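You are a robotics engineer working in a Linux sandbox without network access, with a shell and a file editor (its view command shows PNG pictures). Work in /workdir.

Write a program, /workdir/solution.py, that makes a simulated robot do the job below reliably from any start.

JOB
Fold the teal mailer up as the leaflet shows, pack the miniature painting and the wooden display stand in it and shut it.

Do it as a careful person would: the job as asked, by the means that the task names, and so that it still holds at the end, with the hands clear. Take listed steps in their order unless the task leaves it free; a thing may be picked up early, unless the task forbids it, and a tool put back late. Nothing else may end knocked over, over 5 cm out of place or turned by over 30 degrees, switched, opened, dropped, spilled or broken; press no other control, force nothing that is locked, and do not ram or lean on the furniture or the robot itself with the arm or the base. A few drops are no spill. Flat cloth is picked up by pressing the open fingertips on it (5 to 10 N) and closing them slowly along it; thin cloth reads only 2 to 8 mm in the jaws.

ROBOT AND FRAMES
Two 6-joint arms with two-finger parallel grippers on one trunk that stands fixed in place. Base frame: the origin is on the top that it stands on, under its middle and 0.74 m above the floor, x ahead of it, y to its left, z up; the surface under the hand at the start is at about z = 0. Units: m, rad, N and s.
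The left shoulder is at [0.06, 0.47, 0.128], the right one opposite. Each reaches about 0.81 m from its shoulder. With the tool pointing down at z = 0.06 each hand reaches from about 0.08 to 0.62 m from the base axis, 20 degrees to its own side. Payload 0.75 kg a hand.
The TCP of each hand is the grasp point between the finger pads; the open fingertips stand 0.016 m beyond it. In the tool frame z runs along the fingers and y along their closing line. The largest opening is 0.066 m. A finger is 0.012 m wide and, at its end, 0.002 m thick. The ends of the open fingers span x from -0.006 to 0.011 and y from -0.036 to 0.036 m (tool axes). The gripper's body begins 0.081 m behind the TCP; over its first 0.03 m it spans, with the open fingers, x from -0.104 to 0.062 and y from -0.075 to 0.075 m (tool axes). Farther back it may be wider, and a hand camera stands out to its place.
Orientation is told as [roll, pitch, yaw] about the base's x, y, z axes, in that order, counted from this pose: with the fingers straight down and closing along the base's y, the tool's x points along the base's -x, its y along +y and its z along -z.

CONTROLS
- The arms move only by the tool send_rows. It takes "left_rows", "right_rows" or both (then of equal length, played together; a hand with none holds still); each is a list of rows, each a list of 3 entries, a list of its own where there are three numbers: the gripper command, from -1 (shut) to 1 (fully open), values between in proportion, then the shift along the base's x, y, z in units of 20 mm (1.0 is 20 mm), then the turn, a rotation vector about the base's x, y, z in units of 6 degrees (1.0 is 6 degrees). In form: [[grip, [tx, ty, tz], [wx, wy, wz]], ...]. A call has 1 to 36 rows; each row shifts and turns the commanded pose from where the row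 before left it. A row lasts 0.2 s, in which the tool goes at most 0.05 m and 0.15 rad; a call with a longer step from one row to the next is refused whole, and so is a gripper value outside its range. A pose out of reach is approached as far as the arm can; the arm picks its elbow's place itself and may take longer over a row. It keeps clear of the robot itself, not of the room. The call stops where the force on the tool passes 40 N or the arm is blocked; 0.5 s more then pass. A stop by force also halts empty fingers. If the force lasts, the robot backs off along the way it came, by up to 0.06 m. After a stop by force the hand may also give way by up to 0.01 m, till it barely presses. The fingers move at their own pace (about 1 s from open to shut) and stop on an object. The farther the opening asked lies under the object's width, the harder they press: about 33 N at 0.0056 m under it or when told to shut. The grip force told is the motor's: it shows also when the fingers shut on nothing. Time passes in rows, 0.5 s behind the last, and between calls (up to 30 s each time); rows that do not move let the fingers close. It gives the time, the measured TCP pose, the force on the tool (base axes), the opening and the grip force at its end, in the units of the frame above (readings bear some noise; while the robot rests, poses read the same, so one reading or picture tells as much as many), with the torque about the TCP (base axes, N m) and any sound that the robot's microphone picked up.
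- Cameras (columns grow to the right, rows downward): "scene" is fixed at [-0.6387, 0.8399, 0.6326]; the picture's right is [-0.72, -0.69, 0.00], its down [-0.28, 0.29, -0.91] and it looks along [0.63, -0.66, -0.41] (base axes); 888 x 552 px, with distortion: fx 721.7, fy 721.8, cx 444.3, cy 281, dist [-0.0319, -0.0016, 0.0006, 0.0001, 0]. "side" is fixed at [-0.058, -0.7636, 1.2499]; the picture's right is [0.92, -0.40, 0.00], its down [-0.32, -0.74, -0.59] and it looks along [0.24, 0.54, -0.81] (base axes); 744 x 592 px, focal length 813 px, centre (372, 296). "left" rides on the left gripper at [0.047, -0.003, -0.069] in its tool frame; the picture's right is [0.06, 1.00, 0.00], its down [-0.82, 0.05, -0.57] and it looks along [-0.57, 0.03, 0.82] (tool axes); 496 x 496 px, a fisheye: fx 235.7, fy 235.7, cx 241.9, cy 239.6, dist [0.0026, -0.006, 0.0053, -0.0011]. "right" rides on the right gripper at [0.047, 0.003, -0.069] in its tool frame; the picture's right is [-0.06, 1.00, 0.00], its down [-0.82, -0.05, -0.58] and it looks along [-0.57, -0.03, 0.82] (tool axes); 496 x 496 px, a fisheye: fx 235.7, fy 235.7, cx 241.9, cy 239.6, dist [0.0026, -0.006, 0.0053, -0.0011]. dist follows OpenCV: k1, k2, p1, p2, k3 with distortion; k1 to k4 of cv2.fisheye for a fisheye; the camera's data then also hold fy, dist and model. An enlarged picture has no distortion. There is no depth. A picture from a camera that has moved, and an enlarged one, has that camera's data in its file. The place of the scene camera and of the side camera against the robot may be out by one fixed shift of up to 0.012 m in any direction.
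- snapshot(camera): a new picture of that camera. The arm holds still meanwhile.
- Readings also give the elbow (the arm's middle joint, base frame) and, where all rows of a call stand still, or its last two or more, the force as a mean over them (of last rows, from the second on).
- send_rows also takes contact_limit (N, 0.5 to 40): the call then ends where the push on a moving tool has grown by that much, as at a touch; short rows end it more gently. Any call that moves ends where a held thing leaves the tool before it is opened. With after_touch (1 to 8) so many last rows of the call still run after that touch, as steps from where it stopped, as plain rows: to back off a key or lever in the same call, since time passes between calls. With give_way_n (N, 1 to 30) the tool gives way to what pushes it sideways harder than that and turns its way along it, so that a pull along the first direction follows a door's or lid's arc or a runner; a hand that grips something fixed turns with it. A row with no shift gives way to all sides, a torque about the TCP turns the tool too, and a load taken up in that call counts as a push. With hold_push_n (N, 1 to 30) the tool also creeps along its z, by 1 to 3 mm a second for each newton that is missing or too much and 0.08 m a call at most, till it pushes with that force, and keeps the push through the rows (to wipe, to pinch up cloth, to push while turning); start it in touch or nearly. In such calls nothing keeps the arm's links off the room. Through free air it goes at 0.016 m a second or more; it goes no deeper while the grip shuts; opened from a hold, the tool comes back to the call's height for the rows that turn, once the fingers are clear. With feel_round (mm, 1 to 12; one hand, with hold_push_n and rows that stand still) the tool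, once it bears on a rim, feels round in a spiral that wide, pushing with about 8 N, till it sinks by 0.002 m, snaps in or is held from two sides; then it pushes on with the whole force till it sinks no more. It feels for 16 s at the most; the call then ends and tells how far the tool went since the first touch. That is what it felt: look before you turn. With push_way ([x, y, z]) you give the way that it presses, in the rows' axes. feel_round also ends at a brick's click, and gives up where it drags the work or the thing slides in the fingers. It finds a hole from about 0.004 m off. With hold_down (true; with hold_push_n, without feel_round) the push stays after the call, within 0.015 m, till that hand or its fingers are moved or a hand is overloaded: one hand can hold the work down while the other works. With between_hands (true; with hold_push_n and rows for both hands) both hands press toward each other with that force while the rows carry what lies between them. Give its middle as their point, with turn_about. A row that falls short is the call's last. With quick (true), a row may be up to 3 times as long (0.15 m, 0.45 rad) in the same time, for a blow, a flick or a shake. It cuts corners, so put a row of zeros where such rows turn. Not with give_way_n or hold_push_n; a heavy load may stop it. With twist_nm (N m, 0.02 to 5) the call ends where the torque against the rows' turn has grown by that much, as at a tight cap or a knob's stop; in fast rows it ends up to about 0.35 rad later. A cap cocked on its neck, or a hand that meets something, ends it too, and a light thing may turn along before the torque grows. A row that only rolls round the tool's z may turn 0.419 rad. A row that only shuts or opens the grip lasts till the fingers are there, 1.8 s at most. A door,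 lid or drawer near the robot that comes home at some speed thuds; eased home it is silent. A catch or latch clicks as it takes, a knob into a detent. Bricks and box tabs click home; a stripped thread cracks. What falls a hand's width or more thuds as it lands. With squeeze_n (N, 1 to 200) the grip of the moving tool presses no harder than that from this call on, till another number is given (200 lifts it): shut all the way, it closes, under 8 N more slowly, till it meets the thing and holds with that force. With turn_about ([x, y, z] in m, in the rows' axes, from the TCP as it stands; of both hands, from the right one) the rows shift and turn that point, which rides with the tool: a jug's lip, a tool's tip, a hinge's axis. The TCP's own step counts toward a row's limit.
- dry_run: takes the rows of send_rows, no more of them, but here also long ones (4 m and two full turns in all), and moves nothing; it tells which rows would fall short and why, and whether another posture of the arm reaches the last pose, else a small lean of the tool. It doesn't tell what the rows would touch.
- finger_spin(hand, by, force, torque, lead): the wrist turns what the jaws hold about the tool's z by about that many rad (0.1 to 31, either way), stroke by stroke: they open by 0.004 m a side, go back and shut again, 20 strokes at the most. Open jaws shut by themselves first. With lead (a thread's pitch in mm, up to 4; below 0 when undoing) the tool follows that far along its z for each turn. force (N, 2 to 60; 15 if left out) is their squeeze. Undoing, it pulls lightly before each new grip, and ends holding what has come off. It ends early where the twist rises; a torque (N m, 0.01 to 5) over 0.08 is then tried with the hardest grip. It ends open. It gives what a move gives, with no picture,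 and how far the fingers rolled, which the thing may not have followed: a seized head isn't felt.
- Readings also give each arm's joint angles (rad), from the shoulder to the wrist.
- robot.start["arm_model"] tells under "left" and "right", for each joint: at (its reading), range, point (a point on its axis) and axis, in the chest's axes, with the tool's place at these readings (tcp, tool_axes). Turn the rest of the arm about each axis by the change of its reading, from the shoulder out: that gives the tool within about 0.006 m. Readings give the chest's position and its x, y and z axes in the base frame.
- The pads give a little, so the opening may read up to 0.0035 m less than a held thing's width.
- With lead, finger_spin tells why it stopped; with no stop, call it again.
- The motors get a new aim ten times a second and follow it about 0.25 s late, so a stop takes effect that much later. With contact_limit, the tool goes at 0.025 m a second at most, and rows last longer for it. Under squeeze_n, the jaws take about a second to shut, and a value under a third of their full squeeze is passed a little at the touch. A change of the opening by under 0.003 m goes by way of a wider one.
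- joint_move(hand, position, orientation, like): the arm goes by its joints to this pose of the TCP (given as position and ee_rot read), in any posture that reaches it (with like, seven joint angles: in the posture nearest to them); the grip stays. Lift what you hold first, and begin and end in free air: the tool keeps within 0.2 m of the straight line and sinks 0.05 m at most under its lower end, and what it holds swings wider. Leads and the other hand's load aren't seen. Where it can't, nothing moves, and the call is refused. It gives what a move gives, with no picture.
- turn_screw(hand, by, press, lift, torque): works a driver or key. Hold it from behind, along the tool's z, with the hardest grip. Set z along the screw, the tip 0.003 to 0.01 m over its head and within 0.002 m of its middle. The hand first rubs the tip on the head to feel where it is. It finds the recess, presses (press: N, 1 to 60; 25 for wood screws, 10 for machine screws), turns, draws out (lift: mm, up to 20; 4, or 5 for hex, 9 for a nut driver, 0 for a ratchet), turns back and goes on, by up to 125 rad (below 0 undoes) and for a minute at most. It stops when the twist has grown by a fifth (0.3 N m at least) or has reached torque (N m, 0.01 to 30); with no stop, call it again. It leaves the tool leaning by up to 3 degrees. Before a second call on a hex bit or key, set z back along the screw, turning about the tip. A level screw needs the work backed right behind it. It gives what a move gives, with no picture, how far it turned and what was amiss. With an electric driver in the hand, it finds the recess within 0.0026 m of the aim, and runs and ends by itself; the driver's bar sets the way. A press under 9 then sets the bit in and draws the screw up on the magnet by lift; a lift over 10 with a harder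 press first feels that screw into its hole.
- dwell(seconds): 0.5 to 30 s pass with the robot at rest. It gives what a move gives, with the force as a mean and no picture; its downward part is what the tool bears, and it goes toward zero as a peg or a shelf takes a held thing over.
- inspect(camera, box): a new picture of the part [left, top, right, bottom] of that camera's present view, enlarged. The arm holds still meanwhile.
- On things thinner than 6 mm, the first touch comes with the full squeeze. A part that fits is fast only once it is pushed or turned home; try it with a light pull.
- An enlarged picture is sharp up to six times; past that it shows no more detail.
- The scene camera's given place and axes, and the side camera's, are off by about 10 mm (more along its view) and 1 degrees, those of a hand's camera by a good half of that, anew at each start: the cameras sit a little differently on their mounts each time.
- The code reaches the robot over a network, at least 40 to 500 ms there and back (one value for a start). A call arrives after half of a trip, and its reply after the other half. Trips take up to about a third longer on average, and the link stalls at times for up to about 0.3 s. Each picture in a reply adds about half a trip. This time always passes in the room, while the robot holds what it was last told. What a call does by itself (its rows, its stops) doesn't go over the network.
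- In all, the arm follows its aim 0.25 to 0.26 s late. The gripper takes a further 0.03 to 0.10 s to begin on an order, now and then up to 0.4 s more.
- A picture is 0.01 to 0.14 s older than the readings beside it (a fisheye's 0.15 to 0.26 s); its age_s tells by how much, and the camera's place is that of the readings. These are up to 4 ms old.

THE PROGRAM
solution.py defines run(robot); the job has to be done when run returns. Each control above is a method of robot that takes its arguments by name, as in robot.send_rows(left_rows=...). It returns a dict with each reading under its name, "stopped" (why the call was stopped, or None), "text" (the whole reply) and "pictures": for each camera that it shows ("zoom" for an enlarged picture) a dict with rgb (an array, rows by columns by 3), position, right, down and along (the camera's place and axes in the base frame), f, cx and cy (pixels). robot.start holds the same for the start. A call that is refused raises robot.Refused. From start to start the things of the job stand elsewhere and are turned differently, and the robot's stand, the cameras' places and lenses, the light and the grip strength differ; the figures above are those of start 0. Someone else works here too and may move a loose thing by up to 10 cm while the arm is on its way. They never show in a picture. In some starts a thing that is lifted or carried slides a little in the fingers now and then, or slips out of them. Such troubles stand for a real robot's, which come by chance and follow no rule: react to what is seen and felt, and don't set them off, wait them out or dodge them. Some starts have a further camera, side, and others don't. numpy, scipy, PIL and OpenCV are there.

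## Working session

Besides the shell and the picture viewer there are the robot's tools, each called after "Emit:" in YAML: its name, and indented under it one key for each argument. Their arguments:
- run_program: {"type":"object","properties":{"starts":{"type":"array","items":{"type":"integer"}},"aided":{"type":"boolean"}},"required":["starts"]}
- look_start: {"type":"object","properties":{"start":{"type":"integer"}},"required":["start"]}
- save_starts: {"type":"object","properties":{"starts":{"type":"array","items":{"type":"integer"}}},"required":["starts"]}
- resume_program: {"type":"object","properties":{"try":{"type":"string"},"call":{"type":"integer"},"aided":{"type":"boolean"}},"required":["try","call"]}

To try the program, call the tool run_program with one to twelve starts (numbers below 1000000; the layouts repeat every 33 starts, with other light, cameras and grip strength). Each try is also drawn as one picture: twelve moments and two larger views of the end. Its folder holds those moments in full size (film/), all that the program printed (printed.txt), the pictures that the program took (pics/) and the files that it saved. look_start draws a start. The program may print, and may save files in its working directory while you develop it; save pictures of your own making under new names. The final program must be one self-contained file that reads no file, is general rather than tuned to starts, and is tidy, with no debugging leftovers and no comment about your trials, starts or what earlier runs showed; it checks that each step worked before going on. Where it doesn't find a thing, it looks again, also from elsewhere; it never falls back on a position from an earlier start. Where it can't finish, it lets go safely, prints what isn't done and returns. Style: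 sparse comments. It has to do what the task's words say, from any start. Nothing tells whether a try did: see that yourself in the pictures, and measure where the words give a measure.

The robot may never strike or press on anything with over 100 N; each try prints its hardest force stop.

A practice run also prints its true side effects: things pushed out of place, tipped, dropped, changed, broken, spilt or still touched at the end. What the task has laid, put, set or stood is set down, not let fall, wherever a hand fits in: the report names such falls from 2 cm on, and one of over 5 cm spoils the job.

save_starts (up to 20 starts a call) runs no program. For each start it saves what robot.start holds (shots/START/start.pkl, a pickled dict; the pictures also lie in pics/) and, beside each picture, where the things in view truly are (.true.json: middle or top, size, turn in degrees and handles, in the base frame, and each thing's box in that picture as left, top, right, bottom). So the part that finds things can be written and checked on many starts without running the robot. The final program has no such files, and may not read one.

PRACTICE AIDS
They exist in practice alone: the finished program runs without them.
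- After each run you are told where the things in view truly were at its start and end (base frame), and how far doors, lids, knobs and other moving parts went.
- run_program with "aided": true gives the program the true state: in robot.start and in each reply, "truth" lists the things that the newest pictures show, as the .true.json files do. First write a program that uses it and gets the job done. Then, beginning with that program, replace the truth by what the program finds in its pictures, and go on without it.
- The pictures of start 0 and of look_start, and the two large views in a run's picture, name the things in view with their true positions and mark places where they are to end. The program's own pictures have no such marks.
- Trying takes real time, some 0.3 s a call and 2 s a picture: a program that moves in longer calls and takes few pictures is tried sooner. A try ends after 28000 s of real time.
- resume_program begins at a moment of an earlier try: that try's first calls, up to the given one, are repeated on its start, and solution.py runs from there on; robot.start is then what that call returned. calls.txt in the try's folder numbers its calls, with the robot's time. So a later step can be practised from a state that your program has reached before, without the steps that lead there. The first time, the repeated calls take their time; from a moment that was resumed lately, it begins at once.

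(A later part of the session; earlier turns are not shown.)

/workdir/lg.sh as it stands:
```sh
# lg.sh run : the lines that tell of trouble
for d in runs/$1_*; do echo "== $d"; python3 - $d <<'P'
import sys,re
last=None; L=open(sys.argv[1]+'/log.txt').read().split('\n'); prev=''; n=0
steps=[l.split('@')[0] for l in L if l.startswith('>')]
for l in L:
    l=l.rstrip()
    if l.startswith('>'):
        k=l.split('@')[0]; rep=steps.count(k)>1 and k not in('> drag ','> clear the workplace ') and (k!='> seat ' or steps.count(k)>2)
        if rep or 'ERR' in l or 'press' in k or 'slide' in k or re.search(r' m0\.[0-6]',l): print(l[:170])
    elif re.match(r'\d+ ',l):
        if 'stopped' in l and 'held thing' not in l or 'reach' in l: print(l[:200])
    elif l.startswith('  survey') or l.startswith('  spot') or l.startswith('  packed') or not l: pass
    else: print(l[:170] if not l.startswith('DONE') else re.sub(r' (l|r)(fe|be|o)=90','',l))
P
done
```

Emit:
run_program:
  starts: [344,345,347,348,350,351,352,353]
  aided: true

```text
start 344: the program ran to its end; ended at 1106 s after 451 calls; force stops 0; side effects: none; picture: runs/094_start344/film.png
truly, at the start (base frame, m): teal mailer middle [0.19, 0.061, 0.002], turned -86.0 degrees; miniature painting middle [0.286, 0.371, 0.008], turned -23.0 degrees; teal mailer inside top [0.194, 0.061, 0.003], turned -86.0 degrees; wooden display stand middle [0.279, -0.361, 0.008], turned -39.0 degrees; teal mailer right back ear middle [0.297, -0.066, 0.002], turned to 0.0 degrees (shut 90.0, open 0.0); teal mailer left lid wing middle [0.376, 0.196, 0.002], turned to 0.0 degrees (shut 90.0, open 0.0); teal mailer right lid wing middle [0.395, -0.044, 0.002], turned to 0.0 degrees (shut 90.0, open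 0.0); orange colour block middle [0.338, -0.24, 0.008], turned -7.0 degrees; teal mailer left back ear middle [0.276, 0.203, 0.002], turned to 0.0 degrees (shut 90.0, open 0.0); teal mailer right wall top middle [0.204, -0.113, 0.002], turned to 0.0 degrees (shut 90.0, open 0.0); teal mailer right outer wall middle [0.201, -0.079, 0.002], turned to 0.0 degrees (shut 90.0, open 0.0); teal mailer right inner wall middle [0.206, -0.148, 0.002], turned to 0.0 degrees (shut 90.0, open 0.0); blue colour block middle [0.538, 0.22, 0.008], turned -177.0 degrees; teal mailer back wall middle [0.288, 0.069, 0.002], turned to -0.0 degrees (shut 90.0, open 0.0); teal mailer lid middle [0.384, 0.076, 0.002], turned to -0.0 degrees (shut 90.0, open 0.0); teal mailer tuck flap middle [0.477, 0.083, 0.002], turned to -0.0 degrees (shut 90.0, open 0.0)
truly, at the end (base frame, m): teal mailer middle [0.243, 0.014, 0.002], turned -95.0 degrees; miniature painting middle [0.247, 0.049, 0.011], turned -3.0 degrees; teal mailer inside top [0.247, 0.014, 0.003], turned -95.0 degrees; wooden display stand middle [0.24, -0.023, 0.011], turned 174.0 degrees; teal mailer left wall top middle [0.253, 0.119, 0.064], turned to 94.9 degrees (shut 90.0, open 0.0); teal mailer right wall top middle [0.233, -0.091, 0.064], turned to 92.6 degrees (shut 90.0, open 0.0); teal mailer left front ear middle [0.215, 0.122, 0.033], turned to 89.6 degrees (shut 90.0, open 0.0); teal mailer left outer wall middle [0.253, 0.122, 0.033], turned to 89.6 degrees (shut 90.0, open 0.0); teal mailer right front ear middle [0.195, -0.087, 0.033], turned to 89.6 degrees (shut 90.0, open 0.0); teal mailer left lid wing middle [0.254, 0.105, 0.039], turned to 102.5 degrees (shut 90.0, open 0.0); teal mailer left inner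 wall middle [0.252, 0.115, 0.033], turned to 85.1 degrees (shut 90.0, open 0.0); teal mailer right outer wall middle [0.232, -0.094, 0.033], turned to 89.6 degrees (shut 90.0, open 0.0); teal mailer right inner wall middle [0.233, -0.087, 0.033], turned to 86.7 degrees (shut 90.0, open 0.0); teal mailer right lid wing middle [0.236, -0.078, 0.039], turned to 102.4 degrees (shut 90.0, open 0.0); teal mailer right back ear middle [0.27, -0.094, 0.032], turned to 89.6 degrees (shut 90.0, open 0.0); teal mailer left back ear middle [0.29, 0.115, 0.032], turned to 89.6 degrees (shut 90.0, open 0.0)
truly, parts that move: teal mailer right back ear turns from 90 (shut) to 0 (open) degrees: 0 at the start, 0 to 140.3 on the way, 89.6 at the end; teal mailer left lid wing turns from 90 (shut) to 0 (open) degrees: 0 at the start, 0 to 172 on the way, 102.5 at the end; teal mailer right lid wing turns from 90 (shut) to 0 (open) degrees: 0 at the start, 0 to 172 on the way, 102.4 at the end; teal mailer left back ear turns from 90 (shut) to 0 (open) degrees: 0 at the start, 0 to 139.3 on the way, 89.6 at the end; teal mailer right wall top turns from 90 (shut) to 0 (open) degrees: 0 at the start, 0 to 99.6 on the way, 92.6 at the end; teal mailer right outer wall turns from 90 (shut) to 0 (open) degrees: 0 at the start, 0 to 90.4 on the way, 89.6 at the end; teal mailer right inner wall turns from 90 (shut) to 0 (open) degrees: 0 at the start, 0 to 109.5 on the way, 86.7 at the end; teal mailer back wall turns from 90 (shut) to 0 (open) degrees: -0 at the start, -0.1 to 132.3 on the way, 88.6 at the end

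start 345: the program ran to its end; ended at 1032 s after 477 calls; force stops 0; side effects: none; picture: runs/094_start345/film.png
truly, at the start (base frame, m): teal mailer middle [0.179, 0.061, 0.002], turned -83.0 degrees; miniature painting middle [0.31, 0.31, 0.008], turned -173.0 degrees; teal mailer inside top [0.183, 0.062, 0.003], turned -83.0 degrees; wooden display stand middle [0.128, -0.308, 0.008], turned 169.0 degrees; teal mailer right back ear middle [0.291, -0.062, 0.002], turned to 0.0 degrees (shut 90.0, open 0.0); teal mailer right lid wing middle [0.388, -0.036, 0.002], turned to 0.0 degrees (shut 90.0, open 0.0); orange colour block middle [0.338, -0.24, 0.008], turned -7.0 degrees; teal mailer right wall top middle [0.199, -0.113, 0.002], turned to 0.0 degrees (shut 90.0, open 0.0); teal mailer right outer wall middle [0.195, -0.078, 0.002], turned to 0.0 degrees (shut 90.0, open 0.0); teal mailer right inner wall middle [0.203, -0.147, 0.002], turned to 0.0 degrees (shut 90.0, open 0.0); teal mailer lid middle [0.372, 0.083, 0.002], turned to -0.0 degrees (shut 90.0, open 0.0); teal mailer back wall middle [0.277, 0.072, 0.002], turned to -0.0 degrees (shut 90.0, open 0.0); teal mailer tuck flap middle [0.465, 0.094, 0.002], turned to -0.0 degrees (shut 90.0, open 0.0); teal mailer left back ear middle [0.26, 0.206, 0.002], turned to 0.0 degrees (shut 90.0, open 0.0); leaflet middle [0.517, -0.315, 0.133], turned -90.0 degrees; teal mailer left lid wing middle [0.36, 0.203, 0.002], turned to 0.0 degrees (shut 90.0, open 0.0)
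truly, at the end (base frame, m): teal mailer middle [0.253, 0.037, 0.002], turned -93.0 degrees; miniature painting middle [0.258, 0.074, 0.011], turned -3.0 degrees; teal mailer inside top [0.257, 0.037, 0.003], turned -93.0 degrees; wooden display stand middle [0.25, 0.002, 0.011], turned -4.0 degrees; teal mailer left wall top middle [0.258, 0.142, 0.064], turned to 94.9 degrees (shut 90.0, open 0.0); teal mailer left front ear middle [0.22, 0.144, 0.033], turned to 89.6 degrees (shut 90.0, open 0.0); teal mailer left outer wall middle [0.259, 0.146, 0.033], turned to 89.6 degrees (shut 90.0, open 0.0); teal mailer left lid wing middle [0.259, 0.129, 0.039], turned to 102.5 degrees (shut 90.0, open 0.0); teal mailer left inner wall middle [0.258, 0.139, 0.033], turned to 85.0 degrees (shut 90.0, open 0.0); teal mailer right wall top middle [0.248, -0.068, 0.065], turned to 90.6 degrees (shut 90.0, open 0.0); teal mailer left back ear middle [0.295, 0.14, 0.032], turned to 89.6 degrees (shut 90.0, open 0.0); teal mailer right front ear middle [0.21, -0.066, 0.033], turned to 89.6 degrees (shut 90.0, open 0.0); teal mailer lid middle [0.255, 0.037, 0.062], turned to 92.1 degrees (shut 90.0, open 0.0); teal mailer right outer wall middle [0.248, -0.071, 0.033], turned to 89.6 degrees (shut 90.0, open 0.0); orange colour block middle [0.338, -0.24, 0.008], turned -7.0 degrees; teal mailer right inner wall middle [0.248, -0.064, 0.033], turned to 88.7 degrees (shut 90.0, open 0.0)
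truly, parts that move: teal mailer right back ear turns from 90 (shut) to 0 (open) degrees: 0 at the start, 0 to 142.2 on the way, 89.6 at the end; teal mailer right lid wing turns from 90 (shut) to 0 (open) degrees: 0 at the start, -0.4 to 170.4 on the way, 101.4 at the end; teal mailer right wall top turns from 90 (shut) to 0 (open) degrees: 0 at the start, 0 to 99.1 on the way, 90.6 at the end; teal mailer right outer wall turns from 90 (shut) to 0 (open) degrees: 0 at the start, 0 to 90.4 on the way, 89.6 at the end; teal mailer right inner wall turns from 90 (shut) to 0 (open) degrees: 0 at the start, 0 to 108.6 on the way, 88.7 at the end; teal mailer lid turns from 90 (shut) to 0 (open) degrees: -0 at the start, -1.1 to 92.1 on the way, 92.1 at the end; teal mailer back wall turns from 90 (shut) to 0 (open) degrees: -0 at the start, -0.1 to 91.2 on the way, 89.9 at the end; teal mailer tuck flap turns from 90 (shut) to 0 (open) degrees: -0 at the start, -0 to 115.2 on the way, 87.3 at the end

start 347: the program ran to its end; ended at 1130 s after 466 calls; force stops 0; side effects: none; picture: runs/094_start347/film.png
truly, at the start (base frame, m): teal mailer middle [0.182, 0.095, 0.002], turned -63.0 degrees; miniature painting middle [0.249, 0.407, 0.008], turned -82.0 degrees; teal mailer inside top [0.185, 0.097, 0.003], turned -63.0 degrees; wooden display stand middle [0.095, -0.293, 0.008], turned -87.0 degrees; teal mailer right back ear middle [0.329, 0.019, 0.002], turned to 0.0 degrees (shut 90.0, open 0.0); teal mailer right outer wall middle [0.245, -0.03, 0.002], turned to 0.0 degrees (shut 90.0, open 0.0); teal mailer right wall top middle [0.261, -0.061, 0.002], turned to 0.0 degrees (shut 90.0, open 0.0); teal mailer right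 inner wall middle [0.276, -0.091, 0.002], turned to 0.0 degrees (shut 90.0, open 0.0); teal mailer back wall middle [0.269, 0.14, 0.002], turned to -0.0 degrees (shut 90.0, open 0.0); teal mailer right lid wing middle [0.411, 0.076, 0.002], turned to 0.0 degrees (shut 90.0, open 0.0); teal mailer right front ear middle [0.156, -0.069, 0.002], turned to -0.0 degrees (shut 90.0, open 0.0); teal mailer lid middle [0.355, 0.183, 0.002], turned to -0.0 degrees (shut 90.0, open 0.0); teal mailer front wall middle [0.095, 0.051, 0.002], turned to 0.0 degrees (shut 90.0, open 0.0); teal mailer left lid wing middle [0.302, 0.291, 0.002], turned to 0.0 degrees (shut 90.0, open 0.0); orange colour block middle [0.338, -0.24, 0.008], turned -7.0 degrees; teal mailer left back ear middle [0.207, 0.259, 0.002], turned to 0.0 degrees (shut 90.0, open 0.0)
truly, at the end (base frame, m): teal mailer middle [0.241, 0.034, 0.002], turned -90.0 degrees; miniature painting middle [0.242, 0.067, 0.011], turned 0.0 degrees; teal mailer inside top [0.245, 0.034, 0.003], turned -90.0 degrees; wooden display stand middle [0.239, -0.001, 0.011], turned 1.0 degrees; teal mailer left wall top middle [0.241, 0.139, 0.064], turned to 94.9 degrees (shut 90.0, open 0.0); teal mailer left front ear middle [0.202, 0.139, 0.033], turned to 89.6 degrees (shut 90.0, open 0.0); teal mailer left outer wall middle [0.241, 0.143, 0.033], turned to 89.6 degrees (shut 90.0, open 0.0); teal mailer left lid wing middle [0.243, 0.126, 0.039], turned to 102.6 degrees (shut 90.0, open 0.0); teal mailer left inner wall middle [0.241, 0.136, 0.033], turned to 84.9 degrees (shut 90.0, open 0.0); teal mailer right wall top middle [0.241, -0.071, 0.064], turned to 94.4 degrees (shut 90.0, open 0.0); teal mailer left back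 ear middle [0.278, 0.139, 0.033], turned to 89.6 degrees (shut 90.0, open 0.0); teal mailer right front ear middle [0.203, -0.071, 0.033], turned to 89.6 degrees (shut 90.0, open 0.0); teal mailer right outer wall middle [0.241, -0.075, 0.033], turned to 89.6 degrees (shut 90.0, open 0.0); teal mailer lid middle [0.244, 0.034, 0.062], turned to 93.6 degrees (shut 90.0, open 0.0); orange colour block middle [0.338, -0.24, 0.008], turned -7.0 degrees; teal mailer right inner wall middle [0.241, -0.067, 0.033], turned to 85.0 degrees (shut 90.0, open 0.0)
truly, parts that move: teal mailer right back ear turns from 90 (shut) to 0 (open) degrees: 0 at the start, 0 to 143.5 on the way, 89.6 at the end; teal mailer right outer wall turns from 90 (shut) to 0 (open) degrees: 0 at the start, 0 to 90.4 on the way, 89.6 at the end; teal mailer right wall top turns from 90 (shut) to 0 (open) degrees: 0 at the start, 0 to 99.5 on the way, 94.4 at the end; teal mailer right inner wall turns from 90 (shut) to 0 (open) degrees: 0 at the start, 0 to 110.2 on the way, 85 at the end; teal mailer back wall turns from 90 (shut) to 0 (open) degrees: -0 at the start, -0.1 to 91.2 on the way, 87.9 at the end; teal mailer right lid wing turns from 90 (shut) to 0 (open) degrees: 0 at the start, 0 to 172 on the way, 101.4 at the end; teal mailer right front ear turns from 90 (shut) to 0 (open) degrees: -0 at the start, -43.5 to 138.4 on the way, 89.6 at the end; teal mailer lid turns from 90 (shut) to 0 (open) degrees: -0 at the start, -1.1 to 93.7 on the way, 93.6 at the end

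start 348: the program ran to its end; ended at 1034 s after 477 calls; force stops 0; side effects: none; picture: runs/094_start348/film.png
truly, at the start (base frame, m): teal mailer middle [0.197, 0.084, 0.002], turned -84.0 degrees; miniature painting middle [0.463, 0.335, 0.008], turned -74.0 degrees; teal mailer inside top [0.201, 0.085, 0.003], turned -84.0 degrees; wooden display stand middle [0.215, -0.269, 0.008], turned -29.0 degrees; teal mailer right back ear middle [0.306, -0.04, 0.002], turned to 0.0 degrees (shut 90.0, open 0.0); teal mailer right lid wing middle [0.404, -0.016, 0.002], turned to 0.0 degrees (shut 90.0, open 0.0); teal mailer back wall middle [0.294, 0.094, 0.002], turned to -0.0 degrees (shut 90.0, open 0.0); teal mailer lid middle [0.39, 0.104, 0.002], turned to -0.0 degrees (shut 90.0, open 0.0); teal mailer left lid wing middle [0.38, 0.224, 0.002], turned to 0.0 degrees (shut 90.0, open 0.0); teal mailer right outer wall middle [0.211, -0.055, 0.002], turned to 0.0 degrees (shut 90.0, open 0.0); teal mailer right wall top middle [0.214, -0.09, 0.002], turned to 0.0 degrees (shut 90.0, open 0.0); teal mailer right inner wall middle [0.218, -0.124, 0.002], turned to 0.0 degrees (shut 90.0, open 0.0); teal mailer left back ear middle [0.279, 0.228, 0.002], turned to 0.0 degrees (shut 90.0, open 0.0); teal mailer tuck flap middle [0.482, 0.113, 0.002], turned to -0.0 degrees (shut 90.0, open 0.0); blue colour block middle [0.538, 0.22, 0.008], turned -177.0 degrees; orange colour block middle [0.338, -0.24, 0.008], turned -7.0 degrees
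truly, at the end (base frame, m): teal mailer middle [0.231, 0.045, 0.002], turned -90.0 degrees; miniature painting middle [0.231, 0.078, 0.011], turned 1.0 degrees; teal mailer inside top [0.235, 0.045, 0.003], turned -90.0 degrees; wooden display stand middle [0.231, 0.011, 0.011], turned 180.0 degrees; teal mailer left wall top middle [0.231, 0.15, 0.064], turned to 95.0 degrees (shut 90.0, open 0.0); teal mailer left front ear middle [0.193, 0.15, 0.033], turned to 89.6 degrees (shut 90.0, open 0.0); teal mailer left outer wall middle [0.231, 0.153, 0.033], turned to 89.6 degrees (shut 90.0, open 0.0); teal mailer left lid wing middle [0.235, 0.137, 0.039], turned to 102.4 degrees (shut 90.0, open 0.0); teal mailer left inner wall middle [0.231, 0.146, 0.033], turned to 85.1 degrees (shut 90.0, open 0.0); teal mailer left back ear middle [0.269, 0.15, 0.033], turned to 89.6 degrees (shut 90.0, open 0.0); teal mailer right wall top middle [0.231, -0.061, 0.065], turned to 90.0 degrees (shut 90.0, open 0.0); teal mailer lid middle [0.236, 0.045, 0.062], turned to 94.6 degrees (shut 90.0, open 0.0); teal mailer right front ear middle [0.193, -0.06, 0.033], turned to 89.6 degrees (shut 90.0, open 0.0); teal mailer right outer wall middle [0.231, -0.064, 0.033], turned to 89.5 degrees (shut 90.0, open 0.0); orange colour block middle [0.338, -0.24, 0.008], turned -7.0 degrees; teal mailer front wall middle [0.163, 0.045, 0.033], turned to 87.0 degrees (shut 90.0, open 0.0)
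truly, parts that move: teal mailer right back ear turns from 90 (shut) to 0 (open) degrees: 0 at the start, 0 to 141 on the way, 89.6 at the end; teal mailer right lid wing turns from 90 (shut) to 0 (open) degrees: 0 at the start, 0 to 168.4 on the way, 100.2 at the end; teal mailer back wall turns from 90 (shut) to 0 (open) degrees: -0 at the start, -0.1 to 91.1 on the way, 86.8 at the end; teal mailer lid turns from 90 (shut) to 0 (open) degrees: -0 at the start, -2.2 to 94.7 on the way, 94.6 at the end; teal mailer left lid wing turns from 90 (shut) to 0 (open) degrees: 0 at the start, 0 to 172 on the way, 102.4 at the end; teal mailer right outer wall turns from 90 (shut) to 0 (open) degrees: 0 at the start, 0 to 90.4 on the way, 89.5 at the end; teal mailer right wall top turns from 90 (shut) to 0 (open) degrees: 0 at the start, 0 to 98.4 on the way, 90 at the end; teal mailer right inner wall turns from 90 (shut) to 0 (open) degrees: 0 at the start, 0 to 109.1 on the way, 89.3 at the end

start 350: the program ran to its end; ended at 1057 s after 493 calls; force stops 0; side effects: none; picture: runs/094_start350/film.png
truly, at the start (base frame, m): teal mailer middle [0.17, -0.038, 0.002], turned -74.0 degrees; miniature painting middle [0.236, 0.222, 0.008], turned -22.0 degrees; teal mailer inside top [0.174, -0.037, 0.003], turned -74.0 degrees; wooden display stand middle [0.076, -0.289, 0.008], turned -6.0 degrees; teal mailer lid middle [0.357, 0.017, 0.002], turned to -0.0 degrees (shut 90.0, open 0.0); teal mailer left lid wing middle [0.324, 0.133, 0.002], turned to 0.0 degrees (shut 90.0, open 0.0); teal mailer tuck flap middle [0.446, 0.043, 0.002], turned to -0.0 degrees (shut 90.0, open 0.0); teal mailer back wall middle [0.264, -0.01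, 0.002], turned to -0.0 degrees (shut 90.0, open 0.0); teal mailer left back ear middle [0.225, 0.119, 0.002], turned to 0.0 degrees (shut 90.0, open 0.0); teal mailer right lid wing middle [0.392, -0.099, 0.002], turned to 0.0 degrees (shut 90.0, open 0.0); blue colour block middle [0.538, 0.12, 0.008], turned -177.0 degrees; teal mailer right back ear middle [0.301, -0.14, 0.002], turned to 0.0 degrees (shut 90.0, open 0.0); teal mailer left outer wall middle [0.131, 0.096, 0.002], turned to 0.0 degrees (shut 90.0, open 0.0); teal mailer left wall top middle [0.121, 0.13, 0.002], turned to 0.0 degrees (shut 90.0, open 0.0); teal mailer right inner wall middle [0.229, -0.239, 0.002], turned to 0.0 degrees (shut 90.0, open 0.0); teal mailer right wall top middle [0.219, -0.206, 0.002], turned to 0.0 degrees (shut 90.0, open 0.0)
truly, at the end (base frame, m): teal mailer middle [0.234, 0.012, 0.002], turned -97.0 degrees; miniature painting middle [0.24, 0.048, 0.011], turned -5.0 degrees; teal mailer inside top [0.238, 0.012, 0.003], turned -97.0 degrees; wooden display stand middle [0.23, -0.024, 0.011], turned 173.0 degrees; teal mailer left wall top middle [0.246, 0.116, 0.064], turned to 94.9 degrees (shut 90.0, open 0.0); teal mailer right wall top middle [0.222, -0.093, 0.065], turned to 90.6 degrees (shut 90.0, open 0.0); teal mailer left front ear middle [0.209, 0.121, 0.033], turned to 89.6 degrees (shut 90.0, open 0.0); teal mailer left outer wall middle [0.247, 0.12, 0.033], turned to 89.6 degrees (shut 90.0, open 0.0); teal mailer right front ear middle [0.184, -0.088, 0.033], turned to 89.6 degrees (shut 90.0, open 0.0); teal mailer left inner wall middle [0.246, 0.113, 0.033], turned to 85.0 degrees (shut 90.0, open 0.0); teal mailer left lid wing middle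 [0.248, 0.103, 0.039], turned to 101.1 degrees (shut 90.0, open 0.0); teal mailer right outer wall middle [0.221, -0.096, 0.033], turned to 89.5 degrees (shut 90.0, open 0.0); teal mailer right inner wall middle [0.222, -0.089, 0.033], turned to 88.7 degrees (shut 90.0, open 0.0); teal mailer right lid wing middle [0.226, -0.08, 0.039], turned to 102.5 degrees (shut 90.0, open 0.0); teal mailer right back ear middle [0.259, -0.097, 0.033], turned to 89.6 degrees (shut 90.0, open 0.0); teal mailer left back ear middle [0.284, 0.112, 0.033], turned to 89.6 degrees (shut 90.0, open 0.0)
truly, parts that move: teal mailer lid turns from 90 (shut) to 0 (open) degrees: -0 at the start, -1.3 to 94.4 on the way, 94.4 at the end; teal mailer left lid wing turns from 90 (shut) to 0 (open) degrees: 0 at the start, 0 to 169.8 on the way, 101.1 at the end; teal mailer tuck flap turns from 90 (shut) to 0 (open) degrees: -0 at the start, -0 to 109.7 on the way, 84.8 at the end; teal mailer back wall turns from 90 (shut) to 0 (open) degrees: -0 at the start, -0.1 to 130 on the way, 87.5 at the end; teal mailer left back ear turns from 90 (shut) to 0 (open) degrees: 0 at the start, 0 to 138.1 on the way, 89.6 at the end; teal mailer right lid wing turns from 90 (shut) to 0 (open) degrees: 0 at the start, 0 to 172 on the way, 102.5 at the end; teal mailer right back ear turns from 90 (shut) to 0 (open) degrees: 0 at the start, 0 to 141.9 on the way, 89.6 at the end; teal mailer left outer wall turns from 90 (shut) to 0 (open) degrees: 0 at the start, 0 to 90.4 on the way, 89.6 at the end

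start 351: the program ran to its end; ended at 1158 s after 524 calls; force stops 0; side effects: none; picture: runs/094_start351/film.png
truly, at the start (base frame, m): teal mailer middle [0.165, 0.068, 0.002], turned -67.0 degrees; miniature painting middle [0.392, 0.443, 0.008], turned -167.0 degrees; teal mailer inside top [0.169, 0.07, 0.003], turned -67.0 degrees; wooden display stand middle [0.051, -0.308, 0.008], turned 8.0 degrees; teal mailer right back ear middle [0.307, -0.018, 0.002], turned to 0.0 degrees (shut 90.0, open 0.0); teal mailer right outer wall middle [0.22, -0.061, 0.002], turned to 0.0 degrees (shut 90.0, open 0.0); teal mailer back wall middle [0.255, 0.107, 0.002], turned to -0.0 degrees (shut 90.0, open 0.0); teal mailer right lid wing middle [0.393, 0.034, 0.002], turned to 0.0 degrees (shut 90.0, open 0.0); teal mailer right wall top middle [0.234, -0.093, 0.002], turned to 0.0 degrees (shut 90.0, open 0.0); teal mailer right inner wall middle [0.247, -0.124, 0.002], turned to 0.0 degrees (shut 90.0, open 0.0); teal mailer lid middle [0.344, 0.144, 0.002], turned to -0.0 degrees (shut 90.0, open 0.0); teal mailer right front ear middle [0.129, -0.094, 0.002], turned to -0.0 degrees (shut 90.0, open 0.0); teal mailer front wall middle [0.075, 0.03, 0.002], turned to 0.0 degrees (shut 90.0, open 0.0); teal mailer tuck flap middle [0.429, 0.181, 0.002], turned to -0.0 degrees (shut 90.0, open 0.0); teal mailer left back ear middle [0.201, 0.23, 0.002], turned to 0.0 degrees (shut 90.0, open 0.0); orange colour block middle [0.338, -0.24, 0.008], turned -7.0 degrees
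truly, at the end (base frame, m): teal mailer middle [0.252, 0.057, 0.002], turned -91.0 degrees; miniature painting middle [0.255, 0.097, 0.011], turned -1.0 degrees; teal mailer inside top [0.256, 0.057, 0.003], turned -91.0 degrees; wooden display stand middle [0.244, 0.002, 0.011], turned -8.0 degrees; teal mailer left wall top middle [0.254, 0.162, 0.064], turned to 95.0 degrees (shut 90.0, open 0.0); teal mailer left front ear middle [0.216, 0.163, 0.033], turned to 89.6 degrees (shut 90.0, open 0.0); teal mailer left outer wall middle [0.254, 0.166, 0.033], turned to 89.6 degrees (shut 90.0, open 0.0); teal mailer left lid wing middle [0.259, 0.149, 0.039], turned to 102.5 degrees (shut 90.0, open 0.0); teal mailer left inner wall middle [0.254, 0.158, 0.033], turned to 84.3 degrees (shut 90.0, open 0.0); teal mailer left back ear middle [0.293, 0.161, 0.034], turned to 89.5 degrees (shut 90.0, open 0.0); teal mailer lid middle [0.258, 0.057, 0.062], turned to 96.2 degrees (shut 90.0, open 0.0); teal mailer front wall middle [0.184, 0.059, 0.033], turned to 87.4 degrees (shut 90.0, open 0.0); teal mailer tuck flap middle [0.191, 0.058, 0.032], turned to 82.8 degrees (shut 90.0, open 0.0); teal mailer right wall top middle [0.25, -0.048, 0.065], turned to 85.2 degrees (shut 90.0, open 0.0); orange colour block middle [0.338, -0.24, 0.008], turned -7.0 degrees; teal mailer right front ear middle [0.212, -0.047, 0.033], turned to 89.6 degrees (shut 90.0, open 0.0)
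truly, parts that move: teal mailer right back ear turns from 90 (shut) to 0 (open) degrees: 0 at the start, 0 to 137.7 on the way, 89.5 at the end; teal mailer right outer wall turns from 90 (shut) to 0 (open) degrees: 0 at the start, 0 to 90.4 on the way, 89.5 at the end; teal mailer back wall turns from 90 (shut) to 0 (open) degrees: -0 at the start, -0.1 to 91 on the way, 85.8 at the end; teal mailer right lid wing turns from 90 (shut) to 0 (open) degrees: 0 at the start, 0 to 157.6 on the way, 89.1 at the end; teal mailer right wall top turns from 90 (shut) to 0 (open) degrees: 0 at the start, 0 to 98.5 on the way, 85.2 at the end; teal mailer right inner wall turns from 90 (shut) to 0 (open) degrees: 0 at the start, -0.5 to 109 on the way, 94.1 at the end; teal mailer lid turns from 90 (shut) to 0 (open) degrees: -0 at the start, -2.5 to 96.2 on the way, 96.2 at the end; teal mailer right front ear turns from 90 (shut) to 0 (open) degrees: -0 at the start, -39.1 to 144.5 on the way, 89.6 at the end

start 352: the program ran to its end; ended at 1107 s after 464 calls; force stops 0; side effects: none; picture: runs/094_start352/film.png
truly, at the start (base frame, m): teal mailer middle [0.147, -0.036, 0.002], turned -95.0 degrees; miniature painting middle [0.334, 0.332, 0.008], turned -100.0 degrees; teal mailer inside top [0.151, -0.037, 0.003], turned -95.0 degrees; wooden display stand middle [0.272, -0.412, 0.008], turned 119.0 degrees; teal mailer left back ear middle [0.254, 0.09, 0.002], turned to 0.0 degrees (shut 90.0, open 0.0); teal mailer left lid wing middle [0.352, 0.067, 0.002], turned to 0.0 degrees (shut 90.0, open 0.0); teal mailer back wall middle [0.244, -0.045, 0.002], turned to -0.0 degrees (shut 90.0, open 0.0); teal mailer lid middle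 [0.34, -0.053, 0.002], turned to -0.0 degrees (shut 90.0, open 0.0); teal mailer right lid wing middle [0.332, -0.173, 0.002], turned to 0.0 degrees (shut 90.0, open 0.0); teal mailer right back ear middle [0.232, -0.179, 0.002], turned to 0.0 degrees (shut 90.0, open 0.0); teal mailer left outer wall middle [0.158, 0.103, 0.002], turned to 0.0 degrees (shut 90.0, open 0.0); orange colour block middle [0.338, -0.29, 0.008], turned -7.0 degrees; teal mailer left wall top middle [0.161, 0.138, 0.002], turned to 0.0 degrees (shut 90.0, open 0.0); teal mailer left inner wall middle [0.164, 0.172, 0.002], turned to 0.0 degrees (shut 90.0, open 0.0); teal mailer tuck flap middle [0.433, -0.061, 0.002], turned to -0.0 degrees (shut 90.0, open 0.0); teal mailer right outer wall middle [0.135, -0.176, 0.002], turned to 0.0 degrees (shut 90.0, open 0.0)
truly, at the end (base frame, m): teal mailer middle [0.252, 0.005, 0.002], turned -94.0 degrees; miniature painting middle [0.256, 0.04, 0.011], turned -4.0 degrees; teal mailer inside top [0.255, 0.004, 0.003], turned -94.0 degrees; wooden display stand middle [0.25, -0.029, 0.011], turned -5.0 degrees; teal mailer right wall top middle [0.245, -0.1, 0.064], turned to 94.3 degrees (shut 90.0, open 0.0); teal mailer left wall top middle [0.258, 0.11, 0.064], turned to 94.8 degrees (shut 90.0, open 0.0); teal mailer right front ear middle [0.207, -0.098, 0.033], turned to 89.6 degrees (shut 90.0, open 0.0); teal mailer left front ear middle [0.22, 0.112, 0.033], turned to 89.6 degrees (shut 90.0, open 0.0); teal mailer right outer wall middle [0.244, -0.104, 0.033], turned to 89.6 degrees (shut 90.0, open 0.0); teal mailer right inner wall middle [0.245, -0.096, 0.033], turned to 85.0 degrees (shut 90.0, open 0.0); teal mailer right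 lid wing middle [0.247, -0.087, 0.039], turned to 101.5 degrees (shut 90.0, open 0.0); teal mailer left outer wall middle [0.259, 0.113, 0.033], turned to 89.6 degrees (shut 90.0, open 0.0); teal mailer left lid wing middle [0.259, 0.096, 0.039], turned to 102.6 degrees (shut 90.0, open 0.0); teal mailer left inner wall middle [0.258, 0.106, 0.033], turned to 84.5 degrees (shut 90.0, open 0.0); teal mailer right back ear middle [0.282, -0.103, 0.032], turned to 89.6 degrees (shut 90.0, open 0.0); teal mailer left back ear middle [0.295, 0.107, 0.032], turned to 89.6 degrees (shut 90.0, open 0.0)
truly, parts that move: teal mailer left back ear turns from 90 (shut) to 0 (open) degrees: 0 at the start, 0 to 139.7 on the way, 89.6 at the end; teal mailer left lid wing turns from 90 (shut) to 0 (open) degrees: 0 at the start, 0 to 172 on the way, 102.6 at the end; teal mailer back wall turns from 90 (shut) to 0 (open) degrees: -0 at the start, -0.1 to 131.1 on the way, 88.8 at the end; teal mailer lid turns from 90 (shut) to 0 (open) degrees: -0 at the start, -2.3 to 92.8 on the way, 92.7 at the end; teal mailer right lid wing turns from 90 (shut) to 0 (open) degrees: 0 at the start, 0 to 170.6 on the way, 101.5 at the end; teal mailer right back ear turns from 90 (shut) to 0 (open) degrees: 0 at the start, 0 to 141.9 on the way, 89.6 at the end; teal mailer left outer wall turns from 90 (shut) to 0 (open) degrees: 0 at the start, 0 to 90.4 on the way, 89.6 at the end; teal mailer left wall top turns from 90 (shut) to 0 (open) degrees: 0 at the start, 0 to 99 on the way, 94.8 at the end

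start 353: the program ran to its end; ended at 1169 s after 469 calls; force stops 0; side effects: none; picture: runs/094_start353/film.png
truly, at the start (base frame, m): teal mailer middle [0.217, 0.042, 0.002], turned -84.0 degrees; miniature painting middle [0.35, 0.441, 0.008], turned 47.0 degrees; teal mailer inside top [0.221, 0.042, 0.003], turned -84.0 degrees; wooden display stand middle [0.066, -0.298, 0.008], turned -8.0 degrees; teal mailer right back ear middle [0.326, -0.083, 0.002], turned to 0.0 degrees (shut 90.0, open 0.0); teal mailer right lid wing middle [0.423, -0.059, 0.002], turned to 0.0 degrees (shut 90.0, open 0.0); teal mailer back wall middle [0.314, 0.051, 0.002], turned to -0.0 degrees (shut 90.0, open 0.0); teal mailer lid middle [0.41, 0.06, 0.002], turned to -0.0 degrees (shut 90.0, open 0.0); teal mailer right outer wall middle [0.23, -0.098, 0.002], turned to 0.0 degrees (shut 90.0, open 0.0); teal mailer left lid wing middle [0.4, 0.181, 0.002], turned to 0.0 degrees (shut 90.0, open 0.0); teal mailer left back ear middle [0.3, 0.185, 0.002], turned to 0.0 degrees (shut 90.0, open 0.0); teal mailer right wall top middle [0.233, -0.132, 0.002], turned to 0.0 degrees (shut 90.0, open 0.0); teal mailer right inner wall middle [0.237, -0.166, 0.002], turned to 0.0 degrees (shut 90.0, open 0.0); teal mailer tuck flap middle [0.503, 0.069, 0.002], turned to -0.0 degrees (shut 90.0, open 0.0); orange colour block middle [0.338, -0.24, 0.008], turned -7.0 degrees; teal mailer left wall top middle [0.2, 0.216, 0.002], turned to 0.0 degrees (shut 90.0, open 0.0)
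truly, at the end (base frame, m): teal mailer middle [0.241, 0.037, 0.002], turned -96.0 degrees; miniature painting middle [0.244, 0.073, 0.011], turned 176.0 degrees; teal mailer inside top [0.245, 0.037, 0.003], turned -96.0 degrees; wooden display stand middle [0.238, 0.004, 0.011], turned 174.0 degrees; teal mailer left wall top middle [0.252, 0.142, 0.064], turned to 94.9 degrees (shut 90.0, open 0.0); teal mailer left front ear middle [0.214, 0.146, 0.033], turned to 89.6 degrees (shut 90.0, open 0.0); teal mailer left outer wall middle [0.252, 0.145, 0.033], turned to 89.6 degrees (shut 90.0, open 0.0); teal mailer left lid wing middle [0.251, 0.129, 0.039], turned to 102.3 degrees (shut 90.0, open 0.0); teal mailer left inner wall middle [0.251, 0.138, 0.033], turned to 85.1 degrees (shut 90.0, open 0.0); teal mailer right wall top middle [0.23, -0.067, 0.064], turned to 93.8 degrees (shut 90.0, open 0.0); teal mailer left back ear middle [0.288, 0.138, 0.032], turned to 89.6 degrees (shut 90.0, open 0.0); teal mailer right front ear middle [0.192, -0.063, 0.033], turned to 89.6 degrees (shut 90.0, open 0.0); teal mailer right outer wall middle [0.23, -0.071, 0.033], turned to 89.6 degrees (shut 90.0, open 0.0); teal mailer lid middle [0.242, 0.037, 0.062], turned to 91.6 degrees (shut 90.0, open 0.0); teal mailer right inner wall middle [0.231, -0.064, 0.033], turned to 85.6 degrees (shut 90.0, open 0.0); teal mailer right lid wing middle [0.232, -0.054, 0.039], turned to 102.0 degrees (shut 90.0, open 0.0)
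truly, parts that move: teal mailer right back ear turns from 90 (shut) to 0 (open) degrees: 0 at the start, 0 to 143.4 on the way, 89.6 at the end; teal mailer right lid wing turns from 90 (shut) to 0 (open) degrees: 0 at the start, -0.1 to 172 on the way, 102 at the end; teal mailer back wall turns from 90 (shut) to 0 (open) degrees: -0 at the start, -0.1 to 91.2 on the way, 89.8 at the end; teal mailer lid turns from 90 (shut) to 0 (open) degrees: -0 at the start, -2.4 to 91.7 on the way, 91.6 at the end; teal mailer right outer wall turns from 90 (shut) to 0 (open) degrees: 0 at the start, 0 to 90.4 on the way, 89.6 at the end; teal mailer left lid wing turns from 90 (shut) to 0 (open) degrees: 0 at the start, 0 to 172 on the way, 102.3 at the end; teal mailer left back ear turns from 90 (shut) to 0 (open) degrees: 0 at the start, 0 to 142.5 on the way, 89.6 at the end; teal mailer right wall top turns from 90 (shut) to 0 (open) degrees: 0 at the start, 0 to 99.7 on the way, 93.8 at the end
```

```bash
cd /workdir && awk '/^> bend the tuck/{p=1} p' runs/094_start351/log.txt | cut -c1-130; grep -h "^> seat\|^> roll\|click home" runs/094_start351/log.txt | cut -c1-110; echo; awk '/^> bend the tuck/{p=1} p' runs/094_start348/log.txt | cut -c1-130
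```

```text
> bend the tuck @484   {lt: -9, li: 10} 
> crease the left wing @502 T=50 lw=103 rt=85 ri=94 M=252,51,2,-1,t0  {lt: -9, li: 10, rt: -4} 
503 L[0 140 113] e[0 0 2] F[1 0 2] w0.3  
504 L[0 107 78] e[0 3 2] F[-2 3 1] w0.3  
505 L[-1 101 66] e[-1 -3 -2] F[1 0 16] w0.3 li=89 M=252,52,2,-1,t0 
506 L[-1 100 66] e[-1 -4 0] F[1 0 23] w0.3 lbe=91 li=88 
507 L[-1 101 66] e[-1 -3 0] F[-2 0 23] w0.3 lbe=90 lt=92 
508 R[98 -12 260] e[1 -1 -5] F[-5 -6 -3] w42.1 lt=94 li=85 
509 R[81 14 215] e[0 4 -7] F[4 4 2] w42.1 T=51 lt=95 li=84 
510 R[54 8 206] e[-2 -2 11] F[4 4 1] w52.9 B=86 Lid=6 T=67 
511 R[-9 7 152] e[4 -3 18] F[1 5 6] w53.5 Lid=37 T=94 
512 R[-30 8 107] e[2 -2 16] F[-3 1 5] w53.1 Lid=61 T=105 rw=88 
513 R[-32 9 87] e[0 -1 17] F[-3 0 6] w55.0 Lid=72 T=104 
514 R[-46 7 96] e[6 -3 14] F[0 -3 2] w63.9 Lid=80 T=93 rw=89 
515 R[-56 3 73] e[0 -7 -1] F[2 2 4] w63.7 Lid=95 T=84 lw=102 
516 dwell Lid=96 T=83
517 R[-59 8 96] e[-2 -2 10] F[0 1 -3] w63.6 M=252,53,2,-1,t0 
518 L[0 152 112] e[0 -1 -3] F[1 -1 -3] w0.3 R[-46 -22 162] e[-1 -3 13] F[1 0 -2] w63.6 M=252,57,2,-1,t0 
> tuck the lid in @523   {Lid: -5, T: 7, lt: -13, li: 14, rt: -4} 
DONE 1158.0 F=87 B=86 Lid=96 T=83 lfe=90 lbe=90 lo=90 lt=95 li=84 lw=102 rfe=90 rbe=90 ro=90 rt=85 ri=94 rw=89 M=252,57,2,-1,t0
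> roll in the left wall @289 Lid=1 lt=82 li=98 M=242,42,2,-1,t0  {lt: -39} 
> seat @300 lt=90 li=89 rbe=80 M=242,43,2,-1,t0  {lt: -9, li: 9} 
> roll in the right wall @370 lt=91 rt=82 ri=98 rw=85 M=248,52,2,-3,t0  {lt: -9, li: 9, rw: -83} m0.74
> seat @381 Lid=1 rw=86 M=246,50,2,-1,t0  {lt: -9, li: 9, rw: -83} 

> bend the tuck @419 B=86 T=56 M=227,42,2,-3,t0  {lt: -12, li: 12, rt: -7, ri: 7} 
420 L[-71 98 98] e[0 1 3] F[1 0 2] w33.2  
421 L[-70 61 46] e[-1 -1 -1] F[-1 3 0] w33.2  
422 L[-70 61 46] e[-1 -1 -1] F[-1 2 1] w2.6  
423 L[-70 62 46] e[-2 0 -1] F[-1 0 9] w2.4 M=226,42,2,-3,t0 
424 L[-70 62 45] e[-2 0 0] F[0 -2 19] w2.4  
425 R[60 -179 159] e[-1 -2 0] F[1 -2 1] w37.3  
426 R[61 -138 143] e[0 2 0] F[-2 -2 1] w37.3  
427 R[75 -69 143] e[5 -3 -1] F[-3 -5 0] w17.2 rw=151 M=231,46,2,0,t0 
428 R[78 -68 142] e[3 -2 -1] F[-2 -4 2] w8.3 Lid=1 rw=168 
430 R[49 -68 144] e[3 -2 -1] F[4 4 -2] w66.0 rw=100 
431 R[47 -166 145] e[1 -1 1] F[3 2 -1] w65.9 M=231,46,2,-1,t0 
432 L[-70 105 106] e[1 -1 0] F[1 -3 -2] w36.7 M=230,46,2,-1,t0 
> crease the right wing @437   {lt: -12, li: 12, rt: -7, ri: 7} 
> crease the left wing @455 Lid=0 lw=103 rt=90 ri=89 M=231,44,2,0,t0  {lt: -12, li: 12, rt: -9, ri: 9} 
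456 L[0 141 113] e[0 2 2] F[1 -1 1] w0.5  
457 L[-2 106 75] e[-2 2 0] F[-2 3 1] w0.5  
458 L[1 104 66] e[1 0 -2] F[0 0 13] w0.5  
459 L[1 103 66] e[1 -1 0] F[1 0 18] w0.5 lt=94 
460 L[1 104 66] e[1 0 0] F[1 -3 23] w0.5 lt=95 
461 R[91 -9 262] e[0 2 0] F[-3 -3 -1] w46.1 li=85 
462 R[75 11 217] e[0 1 -2] F[-4 -4 -2] w46.1  
463 R[51 7 198] e[-1 -3 4] F[3 4 1] w52.6 Lid=5 T=75 
464 R[-11 7 141] e[3 -3 8] F[2 6 4] w51.8 B=87 Lid=40 T=102 lw=102 
465 R[-29 7 98] e[4 -3 7] F[-2 0 2] w51.6 Lid=64 T=112 
466 R[-33 7 78] e[-1 -3 7] F[-3 -2 4] w57.1 Lid=77 T=105 
467 R[-43 6 90] e[8 -4 8] F[0 -3 2] w65.9 Lid=82 T=93 
468 R[-54 3 70] e[2 -7 -4] F[1 -2 10] w65.8 Lid=95 T=84 
469 dwell M=231,45,2,0,t0
470 R[-59 8 90] e[-2 -2 4] F[0 1 -3] w65.9  
471 L[3 151 117] e[3 -2 1] F[3 -1 0] w0.5 R[-46 -21 154] e[-1 -1 5] F[1 3 -2] w65.9  
> tuck the lid in @476   {T: 6, lt: -14, li: 13, rt: -9, ri: 9} 
DONE 1033.5 F=87 B=87 Lid=95 T=84 lfe=90 lbe=90 lo=90 lt=95 li=85 lw=102 rfe=90 rbe=90 ro=90 rt=90 ri=89 rw=100 M=231,45,2,0,t0
```

```bash
cd /workdir && bash lg.sh 094 | grep -v "^cal\|aside" | cut -c1-140
```

```text
== runs/094_start344
DONE 1105.8 F=87 B=89 Lid=93 T=86 lt=95 li=85 lw=102 rt=93 ri=87 rw=102 M=243,14,2,-5,t0
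== runs/094_start345
DONE 1031.7 F=87 B=90 Lid=92 T=87 lt=95 li=85 lw=102 rt=91 ri=89 rw=101 M=253,37,2,-3,t0
== runs/094_start347
6 L[50 164 58] e[10 -6 8] F[-1 -2 2] w66.1 R[39 -169 52] e[-1 1 2] F[4 2 -1] w66.0 M=182,95,2,27,t0  left hand out of reach, approached as f
DONE 1129.7 F=87 B=88 Lid=94 T=86 lt=95 li=85 lw=103 rt=94 ri=85 rw=101 M=241,34,2,0,t0
== runs/094_start348
DONE 1033.5 F=87 B=87 Lid=95 T=84 lt=95 li=85 lw=102 rt=90 ri=89 rw=100 M=231,45,2,0,t0
== runs/094_start350
DONE 1056.6 F=87 B=88 Lid=94 T=85 lt=95 li=85 lw=101 rt=91 ri=89 rw=102 M=234,12,2,-7,t0
== runs/094_start351
6 L[56 165 57] e[16 -5 7] F[-1 -3 0] w66.4 R[37 -169 51] e[-3 1 1] F[3 1 -1] w66.0 M=165,68,2,23,t0  left hand out of reach, approached as f
  drawn display stand [  44. -243.    8.]
> raise the left wall @246 lfe=79 rfe=69 M=242,45,2,0,t0
> raise the left wall @261
> raise the right wall @320 F=85 Lid=0 rfe=86 rw=22 M=243,57,2,7,t0  {lt: -9, li: 9, rfe: -5, rw: -21}
> slide_box @330   {lt: -9, li: 9, rfe: -4, rw: -20}
> raise the right wall @345 F=86 B=85 Lid=-1 rbe=89 ro=45 rt=1 rw=43 M=249,48,2,-3,t0  {lt: -9, li: 9, rfe: -5, rbe: -5, rw: -41}
> slide_box @466 rw=85 M=246,47,2,-3,t0  {lt: -9, li: 9}
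DONE 1158.0 F=87 B=86 Lid=96 T=83 lt=95 li=84 lw=102 rt=85 ri=94 rw=89 M=252,57,2,-1,t0
== runs/094_start352
> pry up the left wing @49 M=147,1,2,0,t0
> pry up the left wing @68
DONE 1106.9 F=87 B=89 Lid=93 T=87 lt=95 li=84 lw=103 rt=94 ri=85 rw=102 M=252,5,2,-4,t0
== runs/094_start353
  drawn display stand [  81. -212.  -20.]
DONE 1168.6 F=87 B=90 Lid=92 T=88 lt=95 li=85 lw=102 rt=94 ri=86 rw=102 M=241,37,2,-6,t0
```

```bash
cd /workdir && head -3 runs/094_start351/log.txt | cut -c1-200; awk '/^> seat/{p=1} /^> bend the tuck/{p=0} p' runs/094_start351/log.txt | cut -c1-150
```

```text
6 L[56 165 57] e[16 -5 7] F[-1 -3 0] w66.4 R[37 -169 51] e[-3 1 1] F[3 1 -1] w66.0 M=165,68,2,23,t0  left hand out of reach, approached as far as the arm can: row 5 (row 5: the arm would meet the robo
cal 25 [165.  68.  23.] [-5.3 -0.7  0.3] sights [0.7 0.4] [0.7 0.2]
  survey painting [ 392.  443. -167.] [-5. -2. -1.]
> seat @300 lt=90 li=89 rbe=80 M=242,43,2,-1,t0  {lt: -9, li: 9} 
> raise the right wall @320 F=85 Lid=0 rfe=86 rw=22 M=243,57,2,7,t0  {lt: -9, li: 9, rfe: -5, rw: -21} 
321 L[-77 99 99] e[-2 2 4] F[1 0 2] w33.5 B=89 
322 L[-70 60 45] e[1 -2 -2] F[0 3 1] w33.5  
323 L[-70 58 45] e[1 -4 -2] F[1 0 0] w2.4  
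324 L[-70 62 47] e[1 0 0] F[-3 3 0] w2.4 M=248,51,3,-3,t0 
325 L[-74 104 106] e[3 -2 -1] F[1 -3 -1] w36.2 M=248,50,2,-3,t0 
> slide_box @330   {lt: -9, li: 9, rfe: -4, rw: -20} 
> raise the right wall @345 F=86 B=85 Lid=-1 rbe=89 ro=45 rt=1 rw=43 M=249,48,2,-3,t0  {lt: -9, li: 9, rfe: -5, rbe: -5, rw: -41} 
362 R[ 0 -105 16] e[0 0 3] F[0 3 18] w8.7 F=88 rfe=90 rbe=90 ro=90 rt=81 ri=100 rw=86 M=253,48,2,-3,t0  heard: click, click
> roll in the right wall @370 lt=91 rt=82 ri=98 rw=85 M=248,52,2,-3,t0  {lt: -9, li: 9, rw: -83} m0.74
> seat @381 Lid=1 rw=86 M=246,50,2,-1,t0  {lt: -9, li: 9, rw: -83} 
  survey painting [ 392.  443. -167.] [-5. -2. -1.]
  spot painting [247.  86.  -1.] [-7. -1. -1.]
  packed painting [ 0. 34.] 0 35.98292905855907
> pack the painting @412 rw=85 M=246,52,2,-1,t0  {lt: -9, li: 9, rw: -83} 
  survey display stand [  44. -243.    8.] [-2. -3. -2.]
  packed display stand [ -4. -55.] -6 -44.016162833658896
> pack the display stand @443 F=87 Lid=0 ri=97 M=244,62,2,5,t0  {lt: -9, li: 9, rw: -83} 
> bend the wings @456 lw=48 rw=86 M=256,60,2,13,t0  {lt: -9, li: 9} 
> slide_box @466 rw=85 M=246,47,2,-3,t0  {lt: -9, li: 9} 
467 L[-69 98 96] e[1 0 0] F[1 -1 3] w33.1  
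468 L[-70 62 45] e[-1 0 -2] F[-2 3 0] w33.1  
469 L[-70 61 45] e[-2 -1 -2] F[-2 1 -1] w2.5 M=246,48,2,-3,t0 
470 L[-70 62 45] e[-2 0 -2] F[-1 6 13] w2.5  
471 L[-70 62 45] e[-2 0 0] F[-1 1 24] w2.5  
472 R[93 -102 268] e[2 -1 -2] F[-4 -3 -3] w43.0  
473 R[85 -65 218] e[-2 1 3] F[1 0 2] w43.0  
474 R[85 -65 214] e[-2 1 0] F[1 0 3] w2.4  
475 R[46 -57 191] e[-18 9 1] F[-6 0 6] w2.4 Lid=11 T=91 rw=86 M=252,52,2,0,t0 
477 R[57 -59 208] e[-11 7 1] F[0 9 1] w2.1 Lid=7 T=51 rw=85 M=250,51,2,-1,t0 
478 R[19 -106 244] e[0 0 -3] F[1 4 0] w42.7 Lid=1 
479 L[-72 104 106] e[-2 -2 0] F[1 -4 -1] w36.8 Lid=0 li=88 M=249,53,2,-1,t0 
```

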